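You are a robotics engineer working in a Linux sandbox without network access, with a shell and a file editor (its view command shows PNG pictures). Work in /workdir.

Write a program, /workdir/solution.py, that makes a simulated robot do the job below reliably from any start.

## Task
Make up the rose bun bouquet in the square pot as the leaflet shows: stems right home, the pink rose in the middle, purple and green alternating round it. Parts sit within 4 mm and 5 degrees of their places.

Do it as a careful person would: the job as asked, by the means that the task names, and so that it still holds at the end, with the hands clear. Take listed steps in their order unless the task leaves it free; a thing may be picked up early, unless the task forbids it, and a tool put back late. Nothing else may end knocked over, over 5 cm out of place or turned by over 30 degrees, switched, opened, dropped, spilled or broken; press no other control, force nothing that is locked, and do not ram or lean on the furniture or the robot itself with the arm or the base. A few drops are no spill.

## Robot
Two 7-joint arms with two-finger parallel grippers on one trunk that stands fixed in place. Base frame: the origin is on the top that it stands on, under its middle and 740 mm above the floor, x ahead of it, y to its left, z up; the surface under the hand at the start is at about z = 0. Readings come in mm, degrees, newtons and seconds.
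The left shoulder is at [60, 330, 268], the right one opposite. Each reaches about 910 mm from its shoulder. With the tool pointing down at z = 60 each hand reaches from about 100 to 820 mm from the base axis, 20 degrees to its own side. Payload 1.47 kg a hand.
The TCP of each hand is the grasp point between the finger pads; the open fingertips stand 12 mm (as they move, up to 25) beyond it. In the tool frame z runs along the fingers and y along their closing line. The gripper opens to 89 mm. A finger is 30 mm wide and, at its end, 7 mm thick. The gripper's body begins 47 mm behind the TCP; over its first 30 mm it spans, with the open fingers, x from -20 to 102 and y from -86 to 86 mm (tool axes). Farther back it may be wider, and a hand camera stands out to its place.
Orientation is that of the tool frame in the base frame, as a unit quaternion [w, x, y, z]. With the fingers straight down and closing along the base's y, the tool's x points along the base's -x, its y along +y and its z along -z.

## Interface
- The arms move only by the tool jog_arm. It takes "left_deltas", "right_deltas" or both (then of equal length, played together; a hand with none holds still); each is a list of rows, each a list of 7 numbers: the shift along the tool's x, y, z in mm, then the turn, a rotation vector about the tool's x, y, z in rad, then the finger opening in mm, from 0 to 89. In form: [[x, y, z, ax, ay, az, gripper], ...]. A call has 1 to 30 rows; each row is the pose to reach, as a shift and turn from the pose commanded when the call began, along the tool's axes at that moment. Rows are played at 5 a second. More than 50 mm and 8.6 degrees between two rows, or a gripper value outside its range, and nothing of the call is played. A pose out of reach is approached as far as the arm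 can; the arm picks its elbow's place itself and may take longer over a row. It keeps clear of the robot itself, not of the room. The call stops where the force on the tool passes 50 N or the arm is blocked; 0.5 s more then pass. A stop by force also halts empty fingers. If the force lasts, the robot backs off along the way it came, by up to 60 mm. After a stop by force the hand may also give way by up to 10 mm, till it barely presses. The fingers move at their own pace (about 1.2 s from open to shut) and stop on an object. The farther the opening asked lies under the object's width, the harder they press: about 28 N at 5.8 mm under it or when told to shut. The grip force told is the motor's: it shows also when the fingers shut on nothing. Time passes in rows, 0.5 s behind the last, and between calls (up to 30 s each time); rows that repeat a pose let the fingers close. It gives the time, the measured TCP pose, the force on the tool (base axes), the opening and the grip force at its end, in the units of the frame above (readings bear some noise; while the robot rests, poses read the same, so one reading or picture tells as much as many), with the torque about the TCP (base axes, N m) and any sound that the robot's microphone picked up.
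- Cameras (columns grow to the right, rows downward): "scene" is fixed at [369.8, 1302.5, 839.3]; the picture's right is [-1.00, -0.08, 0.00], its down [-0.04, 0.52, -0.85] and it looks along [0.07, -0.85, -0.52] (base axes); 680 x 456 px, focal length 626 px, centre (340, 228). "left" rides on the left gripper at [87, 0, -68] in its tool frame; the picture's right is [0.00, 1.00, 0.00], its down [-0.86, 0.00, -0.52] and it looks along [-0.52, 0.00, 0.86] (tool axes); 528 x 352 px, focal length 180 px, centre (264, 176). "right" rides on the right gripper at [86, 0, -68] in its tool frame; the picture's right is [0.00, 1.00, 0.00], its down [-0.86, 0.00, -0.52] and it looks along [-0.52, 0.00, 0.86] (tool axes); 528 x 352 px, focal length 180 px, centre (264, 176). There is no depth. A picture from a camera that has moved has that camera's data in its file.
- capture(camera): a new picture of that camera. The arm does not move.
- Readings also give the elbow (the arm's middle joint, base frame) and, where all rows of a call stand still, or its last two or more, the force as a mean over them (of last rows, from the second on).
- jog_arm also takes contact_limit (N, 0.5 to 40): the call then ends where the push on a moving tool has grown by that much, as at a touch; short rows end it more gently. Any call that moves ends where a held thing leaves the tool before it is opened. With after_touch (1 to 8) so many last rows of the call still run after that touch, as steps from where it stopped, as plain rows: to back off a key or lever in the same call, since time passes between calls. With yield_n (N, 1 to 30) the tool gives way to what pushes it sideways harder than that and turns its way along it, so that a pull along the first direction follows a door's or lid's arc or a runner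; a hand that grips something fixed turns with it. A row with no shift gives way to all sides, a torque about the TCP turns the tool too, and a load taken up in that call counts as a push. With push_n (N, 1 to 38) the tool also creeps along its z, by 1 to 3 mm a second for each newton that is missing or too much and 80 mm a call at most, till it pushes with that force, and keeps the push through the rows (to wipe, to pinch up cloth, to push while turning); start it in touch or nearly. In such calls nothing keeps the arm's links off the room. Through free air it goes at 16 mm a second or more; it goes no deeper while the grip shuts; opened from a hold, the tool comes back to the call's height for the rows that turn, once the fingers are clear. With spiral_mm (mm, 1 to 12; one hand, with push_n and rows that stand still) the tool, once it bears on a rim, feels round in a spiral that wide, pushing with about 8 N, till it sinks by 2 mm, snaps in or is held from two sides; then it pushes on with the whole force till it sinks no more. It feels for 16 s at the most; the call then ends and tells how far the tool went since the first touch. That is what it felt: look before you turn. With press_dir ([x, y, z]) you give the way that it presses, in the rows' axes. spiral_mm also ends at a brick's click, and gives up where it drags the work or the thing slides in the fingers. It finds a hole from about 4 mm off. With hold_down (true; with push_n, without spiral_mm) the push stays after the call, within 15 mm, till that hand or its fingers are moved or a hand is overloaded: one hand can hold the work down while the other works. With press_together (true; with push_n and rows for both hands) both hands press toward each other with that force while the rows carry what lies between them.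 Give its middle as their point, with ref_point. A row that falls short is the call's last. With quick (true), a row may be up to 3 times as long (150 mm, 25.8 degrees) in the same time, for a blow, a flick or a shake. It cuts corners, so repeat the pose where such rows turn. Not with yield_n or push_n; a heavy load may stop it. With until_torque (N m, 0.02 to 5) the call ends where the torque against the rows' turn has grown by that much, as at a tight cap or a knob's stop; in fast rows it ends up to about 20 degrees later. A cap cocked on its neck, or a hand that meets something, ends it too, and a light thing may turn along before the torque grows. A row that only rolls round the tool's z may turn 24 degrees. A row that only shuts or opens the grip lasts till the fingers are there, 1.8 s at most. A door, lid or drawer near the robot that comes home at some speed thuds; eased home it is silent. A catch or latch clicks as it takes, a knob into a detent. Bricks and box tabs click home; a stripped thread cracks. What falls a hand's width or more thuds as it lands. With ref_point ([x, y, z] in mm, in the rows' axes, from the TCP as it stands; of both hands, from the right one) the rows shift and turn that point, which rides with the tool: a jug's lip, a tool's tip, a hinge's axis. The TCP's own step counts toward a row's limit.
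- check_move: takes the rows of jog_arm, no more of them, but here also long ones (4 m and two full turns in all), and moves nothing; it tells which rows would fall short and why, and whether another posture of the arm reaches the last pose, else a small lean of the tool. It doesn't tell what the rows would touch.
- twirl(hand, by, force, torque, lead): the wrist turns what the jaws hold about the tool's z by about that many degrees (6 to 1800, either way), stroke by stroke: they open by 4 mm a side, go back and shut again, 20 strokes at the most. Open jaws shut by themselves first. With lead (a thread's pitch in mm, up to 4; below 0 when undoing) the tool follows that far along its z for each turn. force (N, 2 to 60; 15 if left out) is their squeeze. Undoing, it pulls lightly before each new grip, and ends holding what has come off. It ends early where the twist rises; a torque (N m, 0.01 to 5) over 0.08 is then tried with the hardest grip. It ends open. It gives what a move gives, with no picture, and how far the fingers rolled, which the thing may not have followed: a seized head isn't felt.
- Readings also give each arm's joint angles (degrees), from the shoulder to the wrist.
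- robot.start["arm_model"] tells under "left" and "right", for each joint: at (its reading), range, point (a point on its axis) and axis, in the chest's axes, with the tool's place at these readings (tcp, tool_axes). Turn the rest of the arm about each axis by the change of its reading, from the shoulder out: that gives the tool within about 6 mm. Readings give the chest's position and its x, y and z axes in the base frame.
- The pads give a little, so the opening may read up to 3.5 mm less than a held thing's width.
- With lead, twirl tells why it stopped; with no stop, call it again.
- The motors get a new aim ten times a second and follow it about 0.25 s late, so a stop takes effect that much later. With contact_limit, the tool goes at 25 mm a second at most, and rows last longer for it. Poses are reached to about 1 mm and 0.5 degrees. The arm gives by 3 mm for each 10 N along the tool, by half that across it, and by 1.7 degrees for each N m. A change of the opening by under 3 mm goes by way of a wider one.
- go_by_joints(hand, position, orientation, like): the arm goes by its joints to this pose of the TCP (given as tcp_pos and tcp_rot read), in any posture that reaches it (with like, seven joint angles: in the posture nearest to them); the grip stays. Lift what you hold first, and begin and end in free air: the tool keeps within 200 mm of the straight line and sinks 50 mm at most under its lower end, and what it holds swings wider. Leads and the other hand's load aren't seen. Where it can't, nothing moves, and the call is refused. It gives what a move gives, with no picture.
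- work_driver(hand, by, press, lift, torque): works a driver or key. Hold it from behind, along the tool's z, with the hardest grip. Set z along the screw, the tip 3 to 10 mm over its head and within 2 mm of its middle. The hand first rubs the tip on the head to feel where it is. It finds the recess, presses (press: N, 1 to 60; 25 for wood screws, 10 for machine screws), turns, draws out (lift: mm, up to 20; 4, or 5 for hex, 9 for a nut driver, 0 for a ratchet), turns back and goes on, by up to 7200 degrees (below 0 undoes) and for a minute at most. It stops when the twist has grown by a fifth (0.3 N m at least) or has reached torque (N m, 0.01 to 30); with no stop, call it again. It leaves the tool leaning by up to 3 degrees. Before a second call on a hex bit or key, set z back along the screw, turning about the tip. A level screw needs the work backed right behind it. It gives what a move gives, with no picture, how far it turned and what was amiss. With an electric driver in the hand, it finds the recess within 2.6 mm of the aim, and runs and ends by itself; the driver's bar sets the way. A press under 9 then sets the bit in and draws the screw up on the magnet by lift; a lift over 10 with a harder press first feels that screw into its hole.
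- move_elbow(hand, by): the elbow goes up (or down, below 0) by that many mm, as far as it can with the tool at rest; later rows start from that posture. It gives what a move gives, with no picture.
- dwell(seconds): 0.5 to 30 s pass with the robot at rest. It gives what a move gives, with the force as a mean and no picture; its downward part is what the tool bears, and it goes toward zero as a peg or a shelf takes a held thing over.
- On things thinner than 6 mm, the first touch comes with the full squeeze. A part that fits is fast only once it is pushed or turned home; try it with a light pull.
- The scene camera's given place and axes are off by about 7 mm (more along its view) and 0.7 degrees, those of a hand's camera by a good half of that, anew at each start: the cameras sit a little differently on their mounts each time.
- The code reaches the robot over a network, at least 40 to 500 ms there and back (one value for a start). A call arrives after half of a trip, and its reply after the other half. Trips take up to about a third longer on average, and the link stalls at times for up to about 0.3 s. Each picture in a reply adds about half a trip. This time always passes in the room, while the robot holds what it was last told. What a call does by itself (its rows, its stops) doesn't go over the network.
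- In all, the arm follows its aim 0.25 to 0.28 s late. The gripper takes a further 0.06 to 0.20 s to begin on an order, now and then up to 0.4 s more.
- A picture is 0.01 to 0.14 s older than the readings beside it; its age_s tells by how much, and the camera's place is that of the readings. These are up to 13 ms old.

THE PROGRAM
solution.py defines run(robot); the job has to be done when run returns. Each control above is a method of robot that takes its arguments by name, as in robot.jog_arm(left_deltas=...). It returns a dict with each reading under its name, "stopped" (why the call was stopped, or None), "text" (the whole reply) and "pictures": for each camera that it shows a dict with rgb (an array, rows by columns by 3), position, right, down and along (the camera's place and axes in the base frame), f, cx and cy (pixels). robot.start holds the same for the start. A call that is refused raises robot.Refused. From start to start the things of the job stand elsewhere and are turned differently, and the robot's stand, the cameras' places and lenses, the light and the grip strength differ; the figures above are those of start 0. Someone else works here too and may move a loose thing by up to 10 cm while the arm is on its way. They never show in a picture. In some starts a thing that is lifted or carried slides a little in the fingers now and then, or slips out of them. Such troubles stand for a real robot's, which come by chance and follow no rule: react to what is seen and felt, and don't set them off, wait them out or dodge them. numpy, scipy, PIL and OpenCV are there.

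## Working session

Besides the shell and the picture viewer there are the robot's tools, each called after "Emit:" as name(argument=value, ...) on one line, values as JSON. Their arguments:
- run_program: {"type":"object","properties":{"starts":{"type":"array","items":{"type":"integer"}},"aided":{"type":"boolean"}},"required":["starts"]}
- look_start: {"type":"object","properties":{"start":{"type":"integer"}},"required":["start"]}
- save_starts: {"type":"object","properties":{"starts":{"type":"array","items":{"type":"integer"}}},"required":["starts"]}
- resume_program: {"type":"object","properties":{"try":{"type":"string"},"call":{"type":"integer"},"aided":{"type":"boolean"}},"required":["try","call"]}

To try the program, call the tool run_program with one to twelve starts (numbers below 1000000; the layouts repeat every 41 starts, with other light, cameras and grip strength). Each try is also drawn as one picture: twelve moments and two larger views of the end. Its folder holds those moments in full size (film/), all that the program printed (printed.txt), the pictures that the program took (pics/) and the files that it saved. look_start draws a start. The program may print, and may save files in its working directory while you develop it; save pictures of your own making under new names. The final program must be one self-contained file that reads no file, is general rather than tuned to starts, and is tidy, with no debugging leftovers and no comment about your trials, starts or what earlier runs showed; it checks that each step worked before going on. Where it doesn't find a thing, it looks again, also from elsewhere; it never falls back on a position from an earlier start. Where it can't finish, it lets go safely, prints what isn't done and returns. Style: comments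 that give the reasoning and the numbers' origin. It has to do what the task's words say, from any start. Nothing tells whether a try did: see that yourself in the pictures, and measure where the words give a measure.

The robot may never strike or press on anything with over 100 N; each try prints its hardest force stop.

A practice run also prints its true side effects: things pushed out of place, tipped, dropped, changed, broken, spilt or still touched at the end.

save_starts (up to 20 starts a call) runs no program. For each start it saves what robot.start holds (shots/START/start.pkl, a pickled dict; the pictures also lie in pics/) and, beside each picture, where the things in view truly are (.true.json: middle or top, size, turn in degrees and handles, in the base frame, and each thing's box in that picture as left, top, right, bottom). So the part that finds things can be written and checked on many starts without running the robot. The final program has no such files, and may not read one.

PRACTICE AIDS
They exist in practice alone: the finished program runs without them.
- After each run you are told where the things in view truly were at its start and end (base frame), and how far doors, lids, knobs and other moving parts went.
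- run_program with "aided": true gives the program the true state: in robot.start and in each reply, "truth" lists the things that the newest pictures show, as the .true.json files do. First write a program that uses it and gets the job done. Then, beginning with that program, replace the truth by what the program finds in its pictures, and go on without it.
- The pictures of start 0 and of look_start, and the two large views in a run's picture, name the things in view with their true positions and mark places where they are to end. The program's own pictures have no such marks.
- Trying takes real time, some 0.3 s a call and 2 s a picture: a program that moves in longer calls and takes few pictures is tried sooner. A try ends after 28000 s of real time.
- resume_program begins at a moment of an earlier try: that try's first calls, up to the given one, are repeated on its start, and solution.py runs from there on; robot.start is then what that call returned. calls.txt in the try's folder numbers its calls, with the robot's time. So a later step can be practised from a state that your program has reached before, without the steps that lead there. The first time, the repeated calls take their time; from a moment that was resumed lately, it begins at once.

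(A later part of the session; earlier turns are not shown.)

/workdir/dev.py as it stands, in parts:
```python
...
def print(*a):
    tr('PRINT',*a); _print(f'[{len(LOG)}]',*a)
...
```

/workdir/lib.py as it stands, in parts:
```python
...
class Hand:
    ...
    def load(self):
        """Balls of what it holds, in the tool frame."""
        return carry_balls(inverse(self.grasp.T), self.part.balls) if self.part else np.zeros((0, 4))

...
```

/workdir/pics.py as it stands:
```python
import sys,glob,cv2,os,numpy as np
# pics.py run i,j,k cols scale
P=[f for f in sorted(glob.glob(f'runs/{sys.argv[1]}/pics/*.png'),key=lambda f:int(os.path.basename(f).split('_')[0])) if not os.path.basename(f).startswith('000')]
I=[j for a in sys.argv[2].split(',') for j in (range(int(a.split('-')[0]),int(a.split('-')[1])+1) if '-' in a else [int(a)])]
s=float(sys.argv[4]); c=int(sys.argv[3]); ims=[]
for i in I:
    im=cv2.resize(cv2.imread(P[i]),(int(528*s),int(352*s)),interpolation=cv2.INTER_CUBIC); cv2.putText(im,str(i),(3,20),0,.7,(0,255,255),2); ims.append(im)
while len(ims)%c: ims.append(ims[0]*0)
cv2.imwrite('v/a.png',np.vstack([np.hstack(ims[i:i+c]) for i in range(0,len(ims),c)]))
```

Emit:
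run_program(starts=[26], aided=true)

```text
start 26: the program ran to its end; ended at 1797 s after 986 calls; force stops 0; side effects: none; picture: runs/013_start26/film.png
truly, at the start (base frame, mm): square gift pot middle [264.0, 85.0, 44.0], turned -51.0 degrees; stem holder middle [278.0, 321.0, 82.0], turned 163.0 degrees; pink steamed rose middle [399.0, -222.0, 29.0], turned -93.0 degrees; cupped stem middle [503.0, 478.0, 15.0], turned 19.0 degrees; purple steamed rose middle [137.0, -27.0, 21.0], turned 33.0 degrees; cupped stem middle [572.0, 166.0, 15.0], turned -160.0 degrees; green steamed rose middle [347.0, -294.0, 29.0], turned -23.0 degrees; cupped stem middle [454.0, 261.0, 66.0], turned -91.0 degrees; purple steamed rose middle [450.0, -150.0, 29.0], turned 47.0 degrees; cupped stem middle [452.0, 179.0, 66.0], turned -91.0 degrees; green steamed rose middle [441.0, -299.0, 29.0], turned 117.0 degrees; bun board middle [399.0, -222.0, 4.0], turned -93.0 degrees; leaflet middle [652.0, -165.0, 133.0], turned -84.0 degrees
truly, at the end (base frame, mm): square gift pot middle [264.0, 85.0, 44.0], turned -51.0 degrees; stem holder middle [264.0, 86.0, 128.0], turned 130.0 degrees; pink steamed rose middle [399.0, -222.0, 29.0], turned -93.0 degrees; cupped stem middle [305.0, 82.0, 114.0], turned -65.0 degrees; purple steamed rose middle [137.0, -27.0, 21.0], turned 33.0 degrees; cupped stem middle [260.0, 44.0, 114.0], turned 125.0 degrees; green steamed rose middle [272.0, 154.0, 173.0], turned 62.0 degrees; cupped stem middle [222.0, 89.0, 114.0], turned 13.0 degrees; purple steamed rose middle [450.0, -150.0, 29.0], turned 47.0 degrees; cupped stem middle [268.0, 128.0, 114.0], turned 81.0 degrees; green steamed rose middle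 [562.0, 92.0, 23.0], turned 98.0 degrees; stem rack middle [455.0, 305.0, 20.0], turned -91.0 degrees; ball of twine middle [668.0, -550.0, 35.0], turned -90.0 degrees
[153] Setback: the stem does not go into its place.
[353] Setback: the green rose does not sit right.
[361] Setback: seen from close by, the right hand cannot take the green rose.
[366] Setback: seen from close by, the right hand cannot take the green rose.
[371] Setback: seen from close by, the right hand cannot take the green rose.
[384] Setback: the green rose has slipped.
[385] Setback: the right hand has lost its load.
[474] Setback: the green rose does not sit right.
[486] Setback: seen from close by, the right hand cannot take the green rose.
[491] Setback: seen from close by, the right hand cannot take the green rose.
[496] Setback: seen from close by, the right hand cannot take the green rose.
[510] Setback: the right arm was stopped: stopped (right hand): the held thing left the tool; the commanded pose is now the measured one.
[511] Setback: the right hand has lost its load.
[596] Setback: the pot is not to be found.
[671] Setback: the fingers shut to 44 mm, which is not the green rose.
[739] Setback: the green rose does not sit right.
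[752] Setback: seen from close by, the left hand cannot take the green rose.
[766] Setback: the green rose has shifted.
[774] Setback: seen from close by, the right hand cannot take the green rose.
[788] Setback: the right hand fell short (stopped in row 3 (right hand): the held thing left the tool; the commanded pose is now the measured one).
[789] Setback: the right hand has lost its load.
[892] Setback: the green rose does not sit right.
[902] Setback: seen from close by, the right hand cannot take the green rose.
[917] Setback: the fingers shut to 44 mm, which is not the green rose.
[982] Setback: the green rose does not sit right.
[986] Not done: 2 x green rose, 2 x purple rose, 1 x pink rose.
cpu 340
```

```bash
cd /workdir; cat v/t2a.txt; grep -v '  pic' runs/013*/trace.txt | cut -c1-250 | awk -F'[][]' '$2>100 && $2<395' | grep -v 'fit stem 2 A 0\.[0-9]*/[0-9]* moved.*xx' | head -170
```

```text
0 h5l-0 s7l58 s10l100> s5l35 s12l-78r> s5l35 s14l98r> s5l35 g6l-0 g10l-0> g5l-0 p5l-0 p5l-0 p5l-0 26
1 h5l-0 s5l25 s5l25 s10l100> s5l35 s11l-120> s5l35 g5l-0 g5r-0 p5l-0 p5r-0 p5l-0 20
2 h5r-0 s5r35 s5r45 s6l45 s15r98r> s5r35 g5r-0 g10r-0> g5l-0 p5r-0 p11r14> p5l-0 p5r-0 21
3 h5l-0 s6l25 s5l35 s10l78> s5l35 s10l-78> s5l35 g8l14 g9r14 p7l-0 p7r14 p5l-0 22
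4 h5l-0 s5l25 s7l58 s10l-100> s5l35 s12l-120> s5l35 g5l-0 g10l-0> g5l-0 p5l-0 p5r-0 p5l-0 23
5 h5l-0 s5l35 s6r58 s8r58 s11l45 g5l-0 g7r14 p5r-0 p5r-0 p5l-0 20
6 h5l-0 s5l25 s6l58 s10l100> s5l35 s17l78r> s6l58 g5l-0 g5r-0 p5l-0 p10r-0> p5r-0 p5l-0 23
7 h5l-0 s6l45 s6l58 s7l58 s14l-78r> s5l35 g7l14 g5r-0 p7l14 p10r-0> p5l-0 p5l-0 19
8 h5l-0 s5l15 s11l-100> s5l35 s10l100> s5l35 s13l78r> s5l35 g6l-0 g5l-0 p5r-0 p7l-0 p5l-0 29
9 h5r-0 s6l58 s5r25 s16l-78r> s5r35 s19r78r> s5l15 g6l-0 g5l-0 p9l-0 p10l-0> p5l-0 p6l-0 27
10 h5l-0 s5l35 s5l35 s10l78> s5l35 s10l-78> s5l35 g5l-0 g5r-0 p5l-0 p5r-0 p5l-0 26
11 h5l-0 s5r25 s7l25 s7r58 s11l58 g7l14 g7r14 p5l-0 p5r-0 p5l-0 22
12 h5l-0 s5l35 s5l35 s6l58 s11l-100> s5l35 g6l-0 g5l-0 p5l-0 p11l14> p5l-0 p5l-0 24
13 h5l-0 s5l15 s10l100> s5l35 s12l-78r> s5l35 s14l-98r> s5l35 g6l-0 g8l14 p5l-0 p10r-0> p5r-0 p5l-0 23
14 h5l-0 s5l25 s5l25 s5l45 s12l78r> s5l35 g5l-0 g5r-0 p5l-0 p5r-0 p5l-0 20
[104]     fit holder 2 S 0.96/394 moved [ 1.8 -0.5  0.1] 0.2 err [-0.3  0.1 -0.2] tilt 0.1/0
[104]     fit stem 2 A 0.90/142 moved [ 1.2  0.3 -1. ] 3.7 err [ 3.7 -0.6 -0.7] tilt 22.7/22
[104]     fit holder 2 A 0.96/393 moved [-0.   0.   0.2] 0.1 err [-0.4  0.2 -0.1] tilt 0.1/0
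[104] plan_transfer -> stem [453.8 260.7 106.7] cost 4.9 right 25/53 open 71 direct 2.9s
[110]     fit stem 2 A 0.95/255 moved [-0.   3.4  1.2] 1.7 err [-0.4 -0.5 -0.6] tilt 0.9/1
[110] plan_transfer -> stem [453.7 264.1 107.8] cost 4.9 right 25/53 open 71 direct 1.1s
[110] pick 
[114]     fit stem 1 S 0.84/96 moved [-0.4  0.4 -0. ] 0.6 err [-0.7 -0.1 -0.7] tilt 0.9/1
[115]    jog_arm right [453.3, 260.0, 126.9] F [-0.4, -1.0, 0.1] w 70.8 0.0 
[116]     fit stem 1 S 0.86/155 moved [-0.3 -0.9 -0.2] 0.7 err [-0.6 -1.5 -0.9] tilt 0.9/1
[119]     fit stem 1 H 0.92/161 moved [-0.1  1.7 -1.1] 0.7 err [-0.5  1.7 -1.4] tilt 0.5/1
[119] fit 
[121]     fit stem 1 H 0.96/162 moved [ 0.7 -2.1  2.9] 1.8 err [-3.3  2.4 -1.1] tilt 23.3/23
[121]     fit holder 1 S 0.94/159 moved [-0.4 -0.2 -0. ] 0.2 err [-0.7 -0.  -0.3] tilt 0.0/0
[121] insert 
[123]    jog_arm right [260.0, 3.2, 206.9] F [-0.2, -0.3, -0.1] w 51.7 27.9 
[124]     fit stem 1 H 0.97/138 moved [-0.3  0.4 -0. ] 0.5 err [-3.1  3.3 -0.7] tilt 22.9/22
[124]     fit holder 1 S 0.76/243 moved [ 0.  -0.3  0. ] 0.3 err [-0.3 -0.2 -0.3] tilt 0.0/0
[126]    jog_arm right [260.9, 6.6, 195.5] F [-0.2, -0.4, 0.4] w 51.7 27.9 ['stopped in row 4 (right hand): touch']
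[127]    jog_arm right [259.4, 6.8, 192.8] F [2.8, -1.0, 7.9] w 51.7 28.0 ['the right tool went since the first touch: [-1.6, -0.4, -2.8]']
[133]     fit holder 2 S 0.95/465 moved [-0.6  0.8 -0. ] 0.1 err [-0.9 -0.1 -0.3] tilt 0.1/0
[133] insert 
[135]    jog_arm right [259.7, 3.4, 208.1] F [0.4, -0.3, -0.1] w 51.7 27.6 
[136]     fit stem 1 H 0.94/124 moved [-1.  -1.9  5.1] 3.3 err [-4.7  3.2 -1.1] tilt 22.2/22
[136]     fit holder 1 S 0.71/269 moved [ 0.1 -0.1 -0. ] 0.1 err [-0.8 -0.2 -0.3] tilt 0.1/0
[138]    jog_arm right [260.8, 9.7, 190.6] F [-0.6, -1.4, -0.1] w 51.7 28.2 ['stopped in row 4 (right hand): touch']
[139]    jog_arm right [261.1, 11.1, 188.4] F [-2.1, -3.7, 6.1] w 51.7 27.5 ['the right tool went since the first touch: [0.1, 1.1, -2.2]']
[145]     fit holder 2 S 0.94/577 moved [-0.4  1.  -0.1] 0.1 err [-0.4 -0.  -0.4] tilt 0.1/0
[145] insert 
[148]    jog_arm right [251.4, 6.9, 202.9] F [0.4, -0.2, -0.2] w 51.2 28.0 
[149]     fit stem 1 H 0.93/135 moved [-0.7 -1.3  4.2] 0.9 err [ 5.3  3.6 -1. ] tilt 23.4/22
[149]     fit holder 1 S 0.92/229 moved [-0.2 -0.5  0. ] 0.2 err [-0.6 -0.5 -0.3] tilt 0.1/0
[151]    jog_arm right [252.5, 13.1, 186.1] F [0.5, -0.5, -0.2] w 51.2 27.7 ['stopped in row 4 (right hand): touch']
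[152]    jog_arm right [252.6, 32.3, 153.7] F [-1.6, -2.1, 5.8] w 51.5 28.2 ['the right tool went since the first touch: [-1.2, 5.4, -3.5]']
[153] PRINT Setback: the stem does not go into its place.
[154] lay_down 
[159]     fit stem 1 H 0.72/174 moved [ 4.9  8.8 -1.9] 1.9 err [-2.9 -3.4 -8.3] tilt 76.8/74
[160]    jog_arm right [202.1, -488.0, 25.6] F [0.2, -0.2, 1.5] w 51.8 27.2 
[202] survey -> 14 views, walls 3, missing [] hol*[264.  86. 141.] pot*[264.  86.  50.] ste*[269. 143. 153.] ste[ 212. -481.   23.] ste[516. 440.  24.] ste[556. 205.  24.] gre[ 347. -293.   26.] gre[ 439. -300.   26.] pur[ 449. -149.   27.] pur[136. 
[202] inspect 
[209]     fit holder 2 S 0.96/445 moved [ 0.1 -0.  -0.1] 0.1 err [-0.3  0.1 -0.5] tilt 0.0/0
[209]     fit holder 2 A 0.95/445 moved [-0.   0.  -0.4] 0.1 err [-0.3  0.2 -0.7] tilt 0.0/0
[209]     fit stem 2 A 0.99/160 moved [ 0.3  0.4 -0.6] 1.4 err [-0.3 -0.3 -0.4] tilt 22.2/22
[213]     fit holder 2 S 0.93/469 moved [ 0.1 -0.3 -0.2] 0.1 err [-0.2 -0.2 -0.5] tilt 0.1/0
[213]     fit stem 2 A 0.97/94 moved [ 0.6  0.2 -1.8] 3.6 err [ 2.2 -2.2 -1. ] tilt 24.3/22
[213]     fit holder 2 A 0.92/470 moved [-0.  -0.  -0.3] 0.2 err [-0.2 -0.2 -0.6] tilt 0.2/0
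[213] plan_transfer -> stem [555.8 204.9  24. ] cost 5.2 left 35/53 open 71 direct 2.3s
[220]     fit stem 2 A 0.96/326 moved [ 0.6 -0.1  0.3] 0.3 err [-0.7  0.1 -0. ] tilt 77.4/78
[220] plan_transfer -> stem [556.4 204.8  24.3] cost 5.1 left 25/53 open 71 direct 0.8s
[220] pick 
[224]     fit stem 1 S 0.97/125 moved [-0.2  0.4 -0. ] 0.2 err [-1.1  0.4 -0. ] tilt 77.4/78
[225]    jog_arm left [550.9, 220.1, 32.8] F [0.6, -0.3, 0.4] w 70.9 0.0 
[226]     fit stem 1 S 0.99/202 moved [-0.4  0.3 -0. ] 0.1 err [-1.1  0.3 -0. ] tilt 77.4/78
[229]     fit stem 1 H 1.00/164 moved [ 0.1 -0.4  0. ] 0.1 err [-0.8 -0.2 -0.4] tilt 77.3/78
[229] fit 
[232]     fit stem 1 H 0.98/164 moved [ 0.1  0.1 -0.1] 0.2 err [-0.1 -0.1  0.2] tilt 22.5/22
[232]     fit holder 1 S 0.92/167 moved [-0.1  0.4 -0. ] 0.0 err [-0.3  0.1 -0.3] tilt 0.0/0
[232] insert 
[234]    jog_arm left [253.7, 2.5, 209.9] F [-0.2, -0.8, 0.0] w 54.1 28.1 
[235]     fit stem 1 H 0.99/144 moved [ 0.6  0.5 -0.1] 0.5 err [ 0.7  0.7 -0.5] tilt 22.8/22
[235]     fit holder 1 S 0.87/241 moved [-0.3 -0.1  0.1] 0.1 err [-0.5 -0.3 -0.2] tilt 0.1/0
[237]    jog_arm left [253.8, 18.8, 168.3] F [-0.4, -0.5, 0.5] w 54.1 28.0 ['stopped in row 14 (left hand): touch']
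[238]    jog_arm left [254.0, 18.4, 167.4] F [-1.0, -2.1, 12.8] w 54.1 28.1 
[240] inspect 
[247]     fit holder 2 S 0.88/393 moved [-0.2  0.5  0.1] 0.7 err [-0.4  0.3 -0.2] tilt 0.1/0
[247]     fit stem 2 A 0.99/136 moved [ 1.2 -0.4 -0.8] 1.2 err [ 0.7  1.  -0.4] tilt 22.7/22
[247]     fit holder 2 A 0.89/393 moved [-0.  -0.   0.3] 0.1 err [-0.4  0.3 -0. ] tilt 0.1/0
[247]     fit stem 2 A 1.00/29 moved [ 0.7 -0.2 -0.1] 2.5 err [ 0.2  0.8 -0.5] tilt 20.0/22
[247] plan_transfer -> stem [ 212.5 -480.6   23.1] cost 6.0 left 15/53 open 71 direct 1.5s
[254]     fit stem 2 A 0.97/267 moved [ 0.9 -0.1  0.5] 0.8 err [-0.   0.3 -0.7] tilt 77.5/78
[254] plan_transfer -> stem [ 213.4 -480.8   23.6] cost inf left 15/53 open 71 direct 0.9s
[254] pick 
[257]     fit stem 1 S 1.00/114 moved [-0.2  0.1 -0. ] 0.1 err [-0.1  0.4 -0.7] tilt 77.5/78
[258]    jog_arm left [219.6, -462.5, 30.9] F [0.3, -1.0, -0.1] w 70.9 0.2 
[259]     fit stem 1 S 0.98/184 moved [-0.1  0.2 -0.1] 0.2 err [-0.1  0.4 -0.6] tilt 77.6/78
[262]     fit stem 1 H 1.00/149 moved [-0.2 -0.3  0. ] 0.3 err [-0.4  0.1 -1.1] tilt 77.7/78
[262] fit 
[265]     fit stem 1 H 1.00/149 moved [-0.3 -0.  -0.5] 0.2 err [-0.3  0.2 -0.5] tilt 22.6/23
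[265]     fit holder 1 S 0.99/113 moved [-0.3 -0.1 -0. ] 0.0 err [-0.7  0.2 -0.3] tilt 0.0/0
[265] insert 
[267]    jog_arm left [185.2, 93.9, 213.4] F [0.6, 0.9, 0.5] w 54.4 27.7 
[268]     fit stem 1 H 0.99/119 moved [ 0.5 -0.   0.8] 0.2 err [ 0.1 -0.1 -0.1] tilt 22.7/22
[268]     fit holder 1 S 0.94/254 moved [-0.1 -0.1  0.1] 0.1 err [-0.5  0.2 -0.2] tilt 0.1/0
[270]    jog_arm left [201.8, 91.5, 172.5] F [0.7, 0.2, 0.5] w 54.4 27.7 ['stopped in row 14 (left hand): touch']
[271]    jog_arm left [203.1, 90.0, 172.6] F [-2.7, 0.8, 8.6] w 54.4 28.2 
[273] inspect 
[277]     fit holder 2 S 0.95/429 moved [-0.  -0.8  0.2] 0.6 err [-0.4 -0.5 -0.1] tilt 0.1/0
[277]     fit stem 2 A 0.93/159 moved [-0.1 -0.8 -1.2] 0.9 err [ 0.2 -0.3 -1. ] tilt 22.2/22
[277]     fit holder 2 A 0.95/421 moved [-0.  -0.   0.2] 0.1 err [-0.4 -0.5 -0.1] tilt 0.1/0
[277]     fit stem 2 A 0.99/87 moved [ 0.1  0.5 -0.7] 1.1 err [-0.8  0.1 -0.4] tilt 22.3/22
[277]     fit stem 2 A 0.94/109 moved [ 0.9 -0.7 -0.6] 0.7 err [-0.5 -0.6 -0.4] tilt 22.0/22
[277] plan_transfer -> stem [516.4 439.5  23.5] cost 15.9 left 78/7 open 25 relay [232.1 604.7   2.8] 2.0s
[283]     fit stem 2 A 0.87/310 moved [ 0.9 -0.4  0.8] 2.6 err [-0.5 -0.1  0.2] tilt 77.6/78
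[283] plan_transfer -> stem [517.3 439.1  24.3] cost 14.6 left -78/7 open 25 relay [463.8  26.9   2.8] 1.9s
[283] pick 
[287]     fit stem 1 S 0.93/184 moved [-0.5  0.   0. ] 0.4 err [-0.7  0.   0.2] tilt 77.5/78
[288]    jog_arm left [493.7, 501.9, 29.7] F [0.0, -1.1, -0.7] w 25.6 0.1 
[289]     fit stem 1 S 0.95/285 moved [-0.2 -0.1  0.2] 0.2 err [-0.5 -0.1  0.4] tilt 77.6/78
[292]     fit stem 1 H 0.93/223 moved [ 0.4 -0.1  0.6] 0.7 err [-0.6 -0.4  0.3] tilt 78.1/78
[292] lay_down 
[294]     fit stem 1 H 0.96/223 moved [-0. -0.  0.] 0.2 err [-0.2 -0.1  0.6] tilt 77.6/77
[295]    jog_arm left [446.9, 1.9, 29.7] F [-0.4, -0.1, 0.8] w 7.1 27.8 ['stopped in row 24 (left hand): touch']
[297] inspect 
[297] plan_transfer -> stem [411.  -55.2  24.1] cost 5.0 left 35/53 open 71 direct 0.9s
[303]     fit stem 2 A 0.99/277 moved [-1.6  1.1  0.1] 0.9 err [ 0.1 -0.4  0.2] tilt 77.7/78
[303]     fit purple rose 2 S 0.82/101 moved [-0.3 -0.2 -0. ] 0.0 err [-1.8  1.  -0.7] tilt 0.1/0
[303] plan_transfer -> stem [409.3 -54.1  24.2] cost 5.0 left 35/53 open 71 direct 0.8s
[303] pick 
[306]     fit stem 1 S 0.99/140 moved [-0.2 -0.2  0. ] 0.1 err [-0.2 -0.6  0.2] tilt 77.7/78
[307]    jog_arm left [401.1, -67.2, 34.3] F [0.0, -0.8, 0.3] w 71.8 0.1 
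[308]     fit stem 1 S 0.95/213 moved [-0.2  0.1  0. ] 0.1 err [-0.1 -0.4  0.2] tilt 77.6/78
[311]     fit stem 1 H 0.98/182 moved [ 0.2  0.3 -0.1] 0.3 err [-0.2 -0.3 -0.4] tilt 77.6/78
[311] fit 
[313]     fit stem 1 H 0.95/178 moved [ 0.1  0.2 -0.1] 0.3 err [-0.4  0.1 -0.6] tilt 22.7/22
[313]     fit holder 1 S 0.97/115 moved [0.3 0.  0. ] 0.2 err [-0.1 -0.5 -0.3] tilt 0.0/0
[313] insert 
[315]    jog_arm left [347.8, 82.1, 208.1] F [-0.9, 1.2, -0.9] w 54.0 28.3 
[316]     fit stem 1 H 0.93/99 moved [0.2 0.2 0. ] 0.3 err [ 0.4 -0.2 -0. ] tilt 22.5/22
[316]     fit holder 1 S 0.80/226 moved [2.1 0.7 0.1] 0.9 err [ 1.7  0.2 -0.2] tilt 0.1/0
[318]    jog_arm left [332.8, 83.0, 167.5] F [-0.1, 0.2, 0.5] w 54.0 27.9 ['stopped in row 15 (left hand): touch']
[319]    jog_arm left [333.3, 82.7, 167.1] F [2.8, 0.5, 12.6] w 54.0 28.4 
[321] inspect 
[325]     fit holder 2 S 0.89/313 moved [ 0.1  0.2 -0.1] 0.2 err [-0.4 -0.3 -0.4] tilt 0.1/0
[325]     fit stem 2 A 0.95/117 moved [-0.  -0.5 -0.6] 0.3 err [-0.3 -0.8 -0.3] tilt 22.5/22
[325]     fit holder 2 A 0.90/310 moved [-0.   0.  -0.2] 0.2 err [-0.4 -0.3 -0.5] tilt 0.2/0
[325]     fit stem 2 A 0.95/113 moved [-0.1  0.1 -1.2] 0.7 err [-0.3 -0.8 -1. ] tilt 21.9/22
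[325]     fit stem 2 A 0.91/113 moved [ 0.1 -0.6 -0.3] 0.9 err [ 1.1 -0.6  0.1] tilt 23.1/22
[325]     fit stem 2 A 0.97/130 moved [ 0.8 -0.7 -1. ] 1.6 err [ 0.5  0.  -0.7] tilt 22.7/22
[325] plan_transfer -> green rose [ 346.8 -292.9   26.4] cost 5.0 left -0/47 open 64.8 direct 3.7s
[330]     fit green rose 2 A 0.89/170 moved [0.8 0.4 1. ] 0.2 err [0.6 1.5 0.2] tilt 0.4/0
[330]     fit green rose 2 S 0.70/99 moved [ 0.2 -1.5  0. ] 0.0 err [-1.4 -2.2 -1. ] tilt 0.0/0
[330]     fit pink rose 2 S 0.85/189 moved [ 0.8  0.5 -0. ] 0.0 err [ 0.6  0.6 -1.1] tilt 0.2/0
[330] plan_transfer -> green rose [ 347.6 -292.5   27. ] cost 5.0 left -0/47 open 64.8 direct 0.9s
[330] pick 
[334]     fit green rose 1 S 0.86/65 moved [-1.3 -0.1 -0. ] 0.0 err [-0.7  1.4 -0.2] tilt 0.0/0
[335]    jog_arm left [347.4, -293.0, 50.8] F [-0.4, 0.1, 0.0] w 64.7 0.0 
[336]     fit green rose 1 S 0.91/102 moved [-0.5 -0.7  0.1] 0.0 err [ 0.1  0.8 -0.1] tilt 0.0/0
[339]     fit green rose 1 H 0.91/103 moved [0.9 0.1 1.1] 0.3 err [0.3 0.4 2.1] tilt 0.4/0
[339] fit 
[342]     fit green rose 1 H 0.94/101 moved [-0.3 -0.7 -1.9] 0.2 err [-0.2  1.3  0.4] tilt 22.3/24
[342]     fit holder 1 S 0.94/81 moved [-0.2  0.1 -0. ] 0.4 err [-0.5 -0.2 -0.3] tilt 0.0/0
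[342] insert 
[344]    jog_arm left [271.0, 169.8, 219.8] F [-0.2, -0.5, -0.5] w 46.9 10.4 
[345]     fit green rose 1 H 0.95/100 moved [-0.3 -0.6 -1. ] 0.4 err [-0.5  1.1  0.7] tilt 23.1/26
[345]     fit holder 1 S 0.98/89 moved [-0.1  0.2  0. ] 0.1 err [-0.5 -0.2 -0.3] tilt 0.1/0
[347]    jog_arm left [271.7, 159.8, 197.9] F [-0.4, -0.3, -0.4] w 46.9 10.2 ['stopped in row 9 (left hand): touch']
[349] inspect 
[353]     fit holder 2 S 0.96/313 moved [-0.3  0.  -0.1] 0.1 err [-0.6 -0.3 -0.4] tilt 0.0/0
[353]     fit green rose 2 A 0.77/104 moved [ 1.8  3.4 -0.1] 0.2 err [-0.8  1.   1.5] tilt 22.7/22
[353] PRINT Setback: the green rose does not sit right.
[353] inspect 
[353] plan_transfer -> green rose [ 439.4 -299.8   26.2] cost 5.2 right -0/47 open 64.8 direct 3.4s
[361]     fit green rose 2 A 0.90/195 moved [0.2 0.2 0.9] 0.5 err [-1.4 -0.6 -0.2] tilt 0.6/0
[361]     fit pink rose 2 S 0.75/216 moved [ 0.3 -0.5  0. ] 0.0 err [ 0.9  0.1 -0.2] tilt 0.0/0
[361] plan_transfer -> NONE 0.0s
[361] PRINT Setback: seen from close by, the right hand cannot take the green rose.
[361] inspect 
[361] plan_transfer -> green rose [ 439.5 -299.6   27. ] cost 5.0 right -0/47 open 64.8 direct 3.3s
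[366]     fit green rose 2 A 0.95/153 moved [-0.5  0.3  0.3] 0.3 err [-1.9 -0.2  0.1] tilt 0.3/0
[366]     fit pink rose 2 S 0.80/122 moved [-0.   0.4 -0. ] 0.0 err [ 0.9  0.5 -0.2] tilt 0.0/0
[366] plan_transfer -> NONE 0.0s
[366] PRINT Setback: seen from close by, the right hand cannot take the green rose.
[366] inspect 
[366] plan_transfer -> green rose [ 439.1 -299.2   27. ] cost 5.0 right -0/47 open 64.8 direct 3.3s
[371]     fit green rose 2 A 0.84/161 moved [-0.2 -1.1  0. ] 0.2 err [-2.1 -1.4 -0.2] tilt 0.2/0
[371]     fit pink rose 2 S 0.91/158 moved [-0.9  0.1  0. ] 0.0 err [-0.   0.2 -0.2] tilt 0.0/0
[371] plan_transfer -> NONE 0.0s
[371] PRINT Setback: seen from close by, the right hand cannot take the green rose.
[371] inspect 
[371] plan_transfer -> green rose [ 438.9 -300.4   27. ] cost 5.0 right -0/47 open 64.8 direct 3.3s
```

View /workdir/runs/013_start26/film.png

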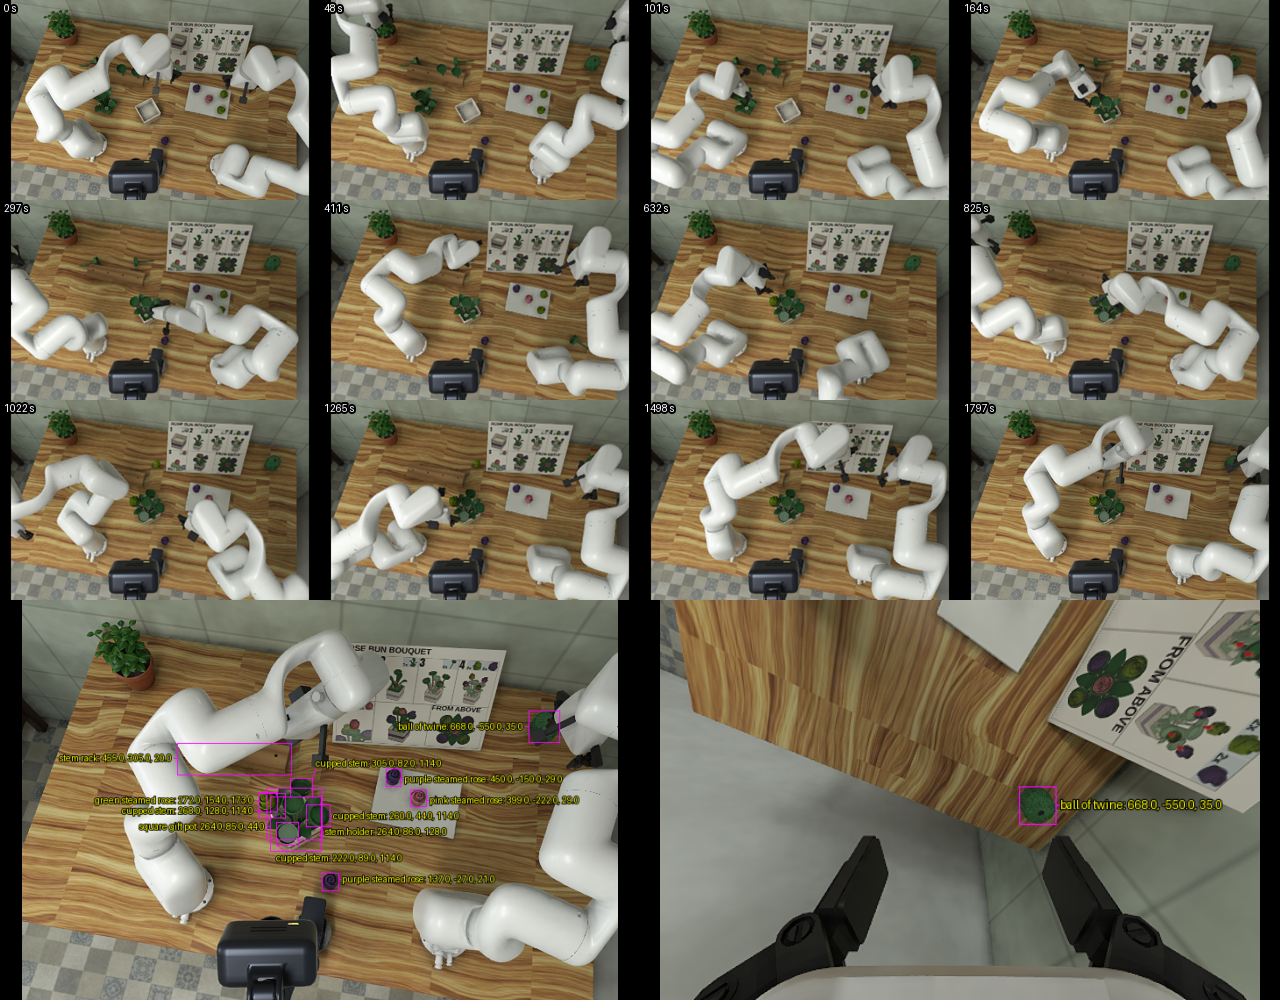

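```bash
cd /workdir && grep -v '  pic' runs/013*/trace.txt | cut -c1-230 | awk -F'[][]' '$2>=371 && $2<800' | grep -v 'inspect\|fit holder\|fit p' | head -120; grep '  pic' runs/013*/trace.txt | awk -F'[][]' '$2>=114 && $2<=160' | tr '\n' ' '
```

```text
[371]     fit green rose 2 A 0.84/161 moved [-0.2 -1.1  0. ] 0.2 err [-2.1 -1.4 -0.2] tilt 0.2/0
[371] plan_transfer -> NONE 0.0s
[371] PRINT Setback: seen from close by, the right hand cannot take the green rose.
[371] plan_transfer -> green rose [ 438.9 -300.4   27. ] cost 5.0 right -0/47 open 64.8 direct 3.3s
[376]     fit green rose 2 A 0.91/160 moved [-0.1  1.1  1.1] 0.6 err [-2.2 -0.3  0.9] tilt 0.6/0
[376] plan_transfer -> green rose [ 438.8 -299.3   27. ] cost 5.0 right -0/47 open 64.8 direct 1.1s
[376] pick 
[379]     fit green rose 1 S 0.97/66 moved [ 0.  -0.3 -0. ] 0.0 err [-2.1 -0.6 -0.2] tilt 0.0/0
[380]    jog_arm right [438.6, -299.5, 51.1] F [-0.6, 0.7, 0.1] w 65.0 0.1 
[381]     fit green rose 1 S 0.94/103 moved [ 0.5 -0.4 -0. ] 0.1 err [-1.7 -0.7 -0.2] tilt 0.0/0
[384]     fit green rose 1 H 0.97/99 moved [ 0.3  0.9 -5.3] 0.2 err [-2.4  1.1 22. ] tilt 0.2/6
[384] PRINT Setback: the green rose has slipped.
[385]    jog_arm right [438.5, -299.1, 141.1] F [-0.4, -0.3, 0.9] w 42.7 0.1 ['heard: thud', 'stopped in row 2 (right hand): the held thing left the tool; the commanded pose is now the measured one']
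[385] PRINT Setback: the right hand has lost its load.
[421]     fit stem 4 A 0.11/205 moved [ 3.  -0.7  4.9] 8.3 err [ 413.2 -668.3  -51. ] tilt 171.7/22
[421]     fit stem 4 A 0.15/243 moved [ 4.1 -0.7  6.8] 3.5 err [ 401.9 -643.5 -107.2] tilt 102.1/22
[421]     fit stem 4 A 0.21/192 moved [4.4 0.2 3.4] 4.3 err [ 411.7 -647.2  -90. ] tilt 122.4/22
[447] survey -> 22 views, walls 3, missing [] hol*[263.  86. 141.] pot*[263.  86.  50.] ste*[268. 143. 153.] ste*[206.  91. 153.] ste*[258.  29. 153.] ste*[320.  81. 153.] gre*[269. 151. 173.] gre[ 430. -294.   26.] pur[ 449. -149
[452]     fit stem 2 A 0.98/176 moved [-0.1 -0.4 -0.6] 0.7 err [-0.2  0.5 -0.4] tilt 22.4/22
[452]     fit stem 2 A 1.00/73 moved [ 0.9 -0.4 -0.6] 1.7 err [-0.4  1.6  0.1] tilt 24.0/22
[452]     fit stem 2 A 1.00/112 moved [-0.  -0.3 -1.2] 2.1 err [-0.7  0.6 -1. ] tilt 22.4/22
[452]     fit green rose 2 A 0.76/100 moved [ 1.6  3.1 -2. ] 0.1 err [-1.3  1.2 -0.4] tilt 22.6/22
[458]     fit stem 2 A 0.94/106 moved [-0.4 -0.2 -0.9] 1.9 err [-1.9  1.3 -1.1] tilt 20.9/22
[458]     fit stem 2 A 0.98/129 moved [ 1.  -0.7 -1.6] 1.7 err [-1.1  0.2 -1.4] tilt 22.1/22
[458]     fit stem 2 A 1.00/82 moved [ 0.3 -0.1 -1.1] 1.5 err [-1.   0.6 -0.8] tilt 22.6/22
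[458]     fit green rose 2 A 0.65/107 moved [ 3.1  4.3 -1.5] 0.3 err [-0.2  2.3  0.1] tilt 22.8/22
[463]     fit stem 2 A 0.93/139 moved [-0.  -0.8 -0.7] 2.5 err [-2.  -0.6 -0.7] tilt 21.3/22
[463]     fit stem 2 A 0.94/67 moved [-2.3  0.1 -1.1] 1.6 err [-1.4  1.1 -0.5] tilt 23.7/22
[463]     fit stem 2 A 0.96/162 moved [ 0.2 -0.1 -1.2] 4.0 err [-0.1  0.3 -1.1] tilt 21.8/22
[463]     fit green rose 2 A 0.64/81 moved [ 1.1  2.8 -3.1] 0.2 err [-1.9  0.9 -1.5] tilt 22.6/22
[467]     fit stem 2 A 0.98/122 moved [ 0.3 -0.2 -1. ] 0.6 err [-0.2  0.2 -0.8] tilt 22.2/22
[467]     fit stem 2 A 0.96/128 moved [-0.3  0.  -0.4] 2.2 err [-0.5  0.9 -0.3] tilt 21.9/22
[467]     fit stem 2 A 0.92/114 moved [ 1.2 -0.6 -0.9] 0.7 err [ 0.9  0.3 -0.5] tilt 22.8/22
[467]     fit green rose 2 A 0.69/104 moved [ 2.7  3.5 -1.7] 0.2 err [-0.1  1.2 -0.1] tilt 22.4/22
[474]     fit green rose 2 A 0.74/114 moved [ 0.4  3.6 -3.5] 0.1 err [-2.4  1.2 -1.9] tilt 22.6/22
[474] PRINT Setback: the green rose does not sit right.
[480]     fit stem 2 A 0.89/94 moved [ 0.9  0.6 -1.5] 2.4 err [-1.1 -0.7 -1.2] tilt 22.6/22
[480]     fit stem 2 A 0.98/163 moved [-0.1 -0.6 -0.4] 2.8 err [ 1.7 -0.9  0.7] tilt 25.2/22
[480]     fit stem 2 A 1.00/141 moved [ 0.9 -0.7 -1.5] 1.1 err [-0.5 -0.1 -1.2] tilt 22.4/22
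[480]     fit stem 2 A 0.94/101 moved [0.3 0.4 0.4] 2.3 err [0.4 1.6 0.4] tilt 21.5/22
[480] plan_transfer -> green rose [ 429.8 -293.9   26.4] cost 5.1 right -0/47 open 64.8 direct 3.3s
[486]     fit green rose 2 A 0.89/163 moved [-0.  -0.9  0.2] 0.3 err [-2.3 -0.8 -0.6] tilt 0.5/0
[486] plan_transfer -> NONE 0.0s
[486] PRINT Setback: seen from close by, the right hand cannot take the green rose.
[486] plan_transfer -> green rose [ 429.7 -294.8   27. ] cost 5.0 right -0/47 open 64.8 direct 3.2s
[491]     fit green rose 2 A 0.81/177 moved [0.6 0.3 0.3] 0.2 err [-1.7 -0.5  0.1] tilt 0.2/0
[491] plan_transfer -> NONE 0.0s
[491] PRINT Setback: seen from close by, the right hand cannot take the green rose.
[491] plan_transfer -> green rose [ 430.3 -294.5   27. ] cost 5.1 right -0/47 open 64.8 direct 3.2s
[496]     fit green rose 2 A 0.84/161 moved [-0.7 -0.6  0.4] 0.4 err [-2.4 -1.1  0.2] tilt 0.4/0
[496] plan_transfer -> NONE 0.0s
[496] PRINT Setback: seen from close by, the right hand cannot take the green rose.
[496] plan_transfer -> green rose [ 429.6 -295.1   27. ] cost 5.0 right -0/47 open 64.8 direct 3.2s
[501]     fit green rose 2 A 0.90/156 moved [-0.3  0.3 -0.1] 0.2 err [-2.7 -0.8 -0.3] tilt 0.2/0
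[501] plan_transfer -> green rose [ 429.3 -294.8   27. ] cost 5.0 right -0/47 open 64.8 direct 1.1s
[501] pick 
[504]     fit green rose 1 S 1.00/66 moved [-0.3  0.   0. ] 0.0 err [-3.  -0.8 -0.2] tilt 0.0/0
[505]    jog_arm right [427.9, -295.4, 51.0] F [0.1, -0.1, 0.7] w 64.8 0.0 
[506]     fit green rose 1 S 0.79/103 moved [0.6 0.1 0. ] 0.0 err [-2.1 -0.7 -0.2] tilt 0.0/0
[509]     fit green rose 1 H 0.84/96 moved [ 0.7 -1.8  2. ] 0.8 err [-0.6 -0.7  1.8] tilt 0.8/0
[509] fit 
[510]    go_by_joints right [391.9, -82.1, 231.8] F [-7.9, 11.6, 5.8] w 42.8 0.1 ['heard: thud', 'stopped (right hand): the held thing left the tool; the commanded pose is now the measured one']
[510] PRINT Setback: the right arm was stopped: stopped (right hand): the held thing left the tool; the commanded pose is now the measured one.
[511] PRINT Setback: the right hand has lost its load.
[552]     fit stem 4 A 0.07/181 moved [-4.6  2.7 -2.9] 8.0 err [361.  506.9 -19.9] tilt 7.9/22
[552]     fit stem 4 A 0.15/145 moved [-3.5 10.2  3.7] 6.7 err [378.9 542.5 -14.2] tilt 24.3/22
[552]     fit stem 3 A 0.19/52 moved [-0.3 -3.5 -2.3] 2.7 err [529.2 616.8 -71.1] tilt 52.4/22
[552]     fit stem 4 A 0.29/56 moved [ 0.2 -0.7 -0.2] 1.6 err [509.1 623.6 -46.9] tilt 68.7/22
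[552]     fit stem 4 A 0.08/128 moved [ 0.8 -4.6 -1.8] 3.2 err [497.8 523.  -81.5] tilt 50.9/22
[552]     fit stem 4 A 0.10/193 moved [ 3.5 -3.7  1.9] 4.1 err [452.7 558.1 -58.5] tilt 76.6/22
[575]     fit stem 4 A 0.04/184 moved [ 1.2 -2.5  0.8] 4.0 err [394.1 518.3 -11.6] tilt 4.0/22
[575]     fit stem 3 A 0.20/89 moved [2.  0.3 1.7] 8.5 err [538.6 574.  -66.4] tilt 53.3/22
[575]     fit stem 3 A 0.28/83 moved [-2.   3.7 -0. ] 10.1 err [538.1 574.3 -50.8] tilt 70.7/22
[575]     fit stem 4 A 0.08/149 moved [3.2 1.6 3.7] 2.7 err [485.4 567.  -67.4] tilt 48.1/22
[575]     fit stem 4 A 0.22/72 moved [2.3 0.9 2.8] 8.1 err [498.  614.3 -54.9] tilt 73.3/22
[575]     fit stem 3 A 0.14/211 moved [-0.9 -1.  -1.5] 4.9 err [511.3 527.1 -73.8] tilt 47.3/22
[575]     fit stem 3 A 0.21/63 moved [-0.6 -1.8 -1.8] 4.1 err [548.4 603.  -55.8] tilt 59.4/22
[575]     fit stem 4 A 0.07/137 moved [-1.2 -4.3 -2.3] 3.1 err [493.5 520.  -74.1] tilt 47.7/22
[575]     fit stem 4 A 0.10/158 moved [1.7 1.1 0.3] 2.1 err [502.6 530.8 -56.8] tilt 68.0/22
[596] survey -> 30 views, walls 3, missing ['pot', 'holder', 'stem'] ste[320.  80. 153.] ste[206.  92. 150.] ste[259.  28. 151.] gre[561.  93.  24.] gre[270. 153. 175.] pur[136. -25.  19.] pur[ 449. -149.   27.] pin[ 399. -222.   
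[596] PRINT Setback: the pot is not to be found.
[631] survey -> 14 views, walls 3, missing [] hol*[263.  86. 141.] pot*[263.  86.  50.] ste*[269. 143. 153.] ste*[206.  91. 154.] ste*[258.  29. 153.] ste*[321.  81. 153.] gre*[269. 151. 173.] gre[561.  93.  25.] pur[ 449. -149.  
[637]     fit stem 2 A 0.93/67 moved [-0.8 -0.1 -1. ] 2.0 err [ 0.6  1.4 -0.2] tilt 24.1/22
[637]     fit stem 2 A 0.97/132 moved [ 1.1 -0.7 -1.2] 1.3 err [ 0.   0.1 -1. ] tilt 22.4/22
[637]     fit stem 2 A 0.99/85 moved [-0.1 -0.5  0.1] 0.9 err [-0.9  0.2  0.5] tilt 23.0/22
[637]     fit green rose 2 A 0.67/111 moved [ 2.   3.3 -1.5] 0.2 err [-0.5  1.2  0.1] tilt 22.6/22
[642]     fit stem 2 A 0.89/125 moved [-0.5 -0.5 -0.8] 2.7 err [-0.9  0.5 -0.9] tilt 21.2/22
[642]     fit stem 2 A 0.98/128 moved [ 1.  -0.8 -1.2] 1.0 err [ 0.2 -0.4 -1.1] tilt 21.9/22
[642]     fit stem 2 A 0.99/130 moved [ 0.4 -0.2 -0.8] 1.3 err [ 0.5 -0.  -0.7] tilt 21.7/22
[642]     fit green rose 2 A 0.76/88 moved [0.1 2.3 0.7] 0.0 err [-2.3  0.1  2.3] tilt 22.5/22
[647]     fit stem 2 A 0.69/122 moved [ 1.1 -0.8 -1. ] 5.7 err [ 1.2 -4.  -2.1] tilt 16.9/22
[647]     fit stem 2 A 0.94/161 moved [-0.4 -0.7 -0.4] 1.1 err [-0.4 -0.2 -0.3] tilt 21.9/22
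[647]     fit stem 2 A 0.99/130 moved [ 0.1 -0.3 -0.7] 1.5 err [ 0.2 -0.2 -0.6] tilt 21.8/22
[647]     fit green rose 2 A 0.72/64 moved [1.5 2.  0.3] 0.0 err [-0.8 -0.2  1.9] tilt 22.5/22
[651]     fit stem 2 A 0.98/113 moved [ 0.2 -0.3 -0.3] 2.4 err [ 0.9  0.4 -0.5] tilt 20.9/22
[651]     fit stem 2 A 0.96/124 moved [-0.9 -0.6 -1. ] 1.9 err [-0.4  0.7 -0.7] tilt 22.8/22
[651]     fit stem 2 A 0.97/92 moved [ 0.6 -0.6 -0.9] 1.0 err [ 0.  -0.1 -0.7] tilt 22.0/22
[651]     fit green rose 2 A 0.81/91 moved [ 1.6  2.4 -2.1] 0.1 err [-0.9  0.3 -0.5] tilt 22.5/22
[655]     fit green rose 2 A 0.88/92 moved [ 1.2  1.9 -2. ] 0.1 err [-1.4 -0.6 -0.4] tilt 22.5/22
[655]     fit stem 2 A 1.00/36 moved [-0.2 -0.2 -0.6] 1.6 err [-1.  -0.1 -0.7] tilt 21.0/22
[655]     fit stem 2 A 0.97/211 moved [ 0.9 -0.5 -0.8] 2.5 err [ 0.2 -0.1 -0.5] tilt 22.4/22
[655]     fit stem 2 A 0.94/129 moved [-0.1 -0.4 -0.7] 1.3 err [-0.1 -1.1 -0.7] tilt 21.6/22
[655] plan_transfer -> green rose [560.7  93.3  25. ] cost 7.0 left -14/47 open 64.8 direct 0.7s
[662]     fit green rose 2 A 0.56/144 moved [ 1.6 -0.   1.1] 0.2 err [5.3 0.3 5. ] tilt 0.1/77
[662] plan_transfer -> green rose [562.3  93.3  26.2] cost 7.1 left -14/47 open 64.8 direct 0.6s
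[662] pick 
[666]     fit green rose 1 S 0.73/64 moved [-0.8 -0.7 -0. ] 0.0 err [ 4.5 -0.3  5. ] tilt 0.1/77
[667]    jog_arm left [562.8, 99.1, 51.9] F [0.2, -0.4, -0.7] w 64.9 0.0 
[668]     fit green rose 1 S 0.52/66 moved [-0.8 -2.   0. ] 0.0 err [ 4.4 -1.7  5. ] tilt 0.2/77
[671] PRINT Setback: the fingers shut to 44 mm, which is not the green rose.
[714] survey -> 14 views, walls 3, missing [] hol*[263.  86. 141.] pot*[263.  86.  50.] ste*[269. 143. 153.] ste*[206.  91. 153.] ste*[258.  29. 154.] ste*[320.  81. 154.] gre*[269. 151. 173.] gre[565.  92.  24.] pur[ 448. -149.  
[720]     fit stem 2 A 0.91/131 moved [-0.  -0.3 -1.1] 2.0 err [-0.   0.4 -0.9] tilt 22.3/22
[720]     fit stem 2 A 0.91/101 moved [ 0.7 -0.4 -1.1] 1.2 err [ 0.3  0.6 -0.6] tilt 23.3/22
[720]     fit stem 2 A 0.99/178 moved [ 0.2 -0.2 -1.1] 1.5 err [-0.1 -0.4 -1.1] tilt 21.7/22
[720]     fit green rose 2 A 0.85/141 moved [ 1.6  3.2 -1.9] 0.1 err [-1.3  0.6 -0.3] tilt 22.5/22
[724]     fit stem 2 A 0.90/173 moved [-0.3 -0.4 -1.4] 0.8 err [ 0.   0.  -1.1] tilt 22.6/22
[724]     fit stem 2 A 1.00/157 moved [ 1.1 -0.8 -1.4] 1.4 err [-0.2  0.5 -1. ] tilt 22.9/22
[724]     fit stem 2 A 0.97/68 moved [ 0.1  0.1 -0.9] 1.2 err [ 0.1 -0.1 -0.9] tilt 21.6/22
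[724]     fit green rose 2 A 0.71/34 moved [ 2.2 -0.8 -1.2] 0.2 err [-0.3 -2.8  0.4] tilt 22.5/22
[728]     fit stem 2 A 0.95/103 moved [ 0.7 -0.6 -0.6] 2.0 err [ 0.1 -1.9 -0.8] tilt 20.6/22
[114]   pic 40 right [116]   pic 41 right [119]   pic 42 right [121]   pic 43 right [124]   pic 44 right [131]   pic 45 right [133]   pic 46 right [136]   pic 47 right [142]   pic 48 right [145]   pic 49 right [149]   pic 50 right [159]   pic 51 right 
```

```bash
cd /workdir && python3 pics.py 013_start26 41,42,43,44,47,50 3 1.0 && python3 - <<'E'
import pickle,numpy as np
s,L=pickle.load(open('/workdir/runs/013_start26/log.pkl','rb'))
L=[(k,r) for k,r in L if not isinstance(r,str)]
for rng in (range(115,128),range(379,386),range(504,512),range(778,790)):
  for i in rng:
    k,r=L[i]
    if k=='capture':
        h=list(r['pictures'])[0]
        t=[ (t['name'][:6],t['centre'],t['tilt']) for t in r.get('truth',[]) if ('green st' in t['name'] or 'cupped' in t['name']) and np.linalg.norm(np.array(t['centre'])-last)<110]
        print(i+1,k,t)
    else:
        last=np.array(r['right_tcp_pos']); print(i+1,k,r['time'],r['right_tcp_pos'],r['right_ft_force'],r['right_width'],r['right_finger_force'],r['stopped'] and r['stopped'][:50])
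  print()
E
```

```text
Traceback (most recent call last):
  File "<stdin>", line 9, in <module>
NameError: name 'last' is not defined. Did you mean: 'list'?
```

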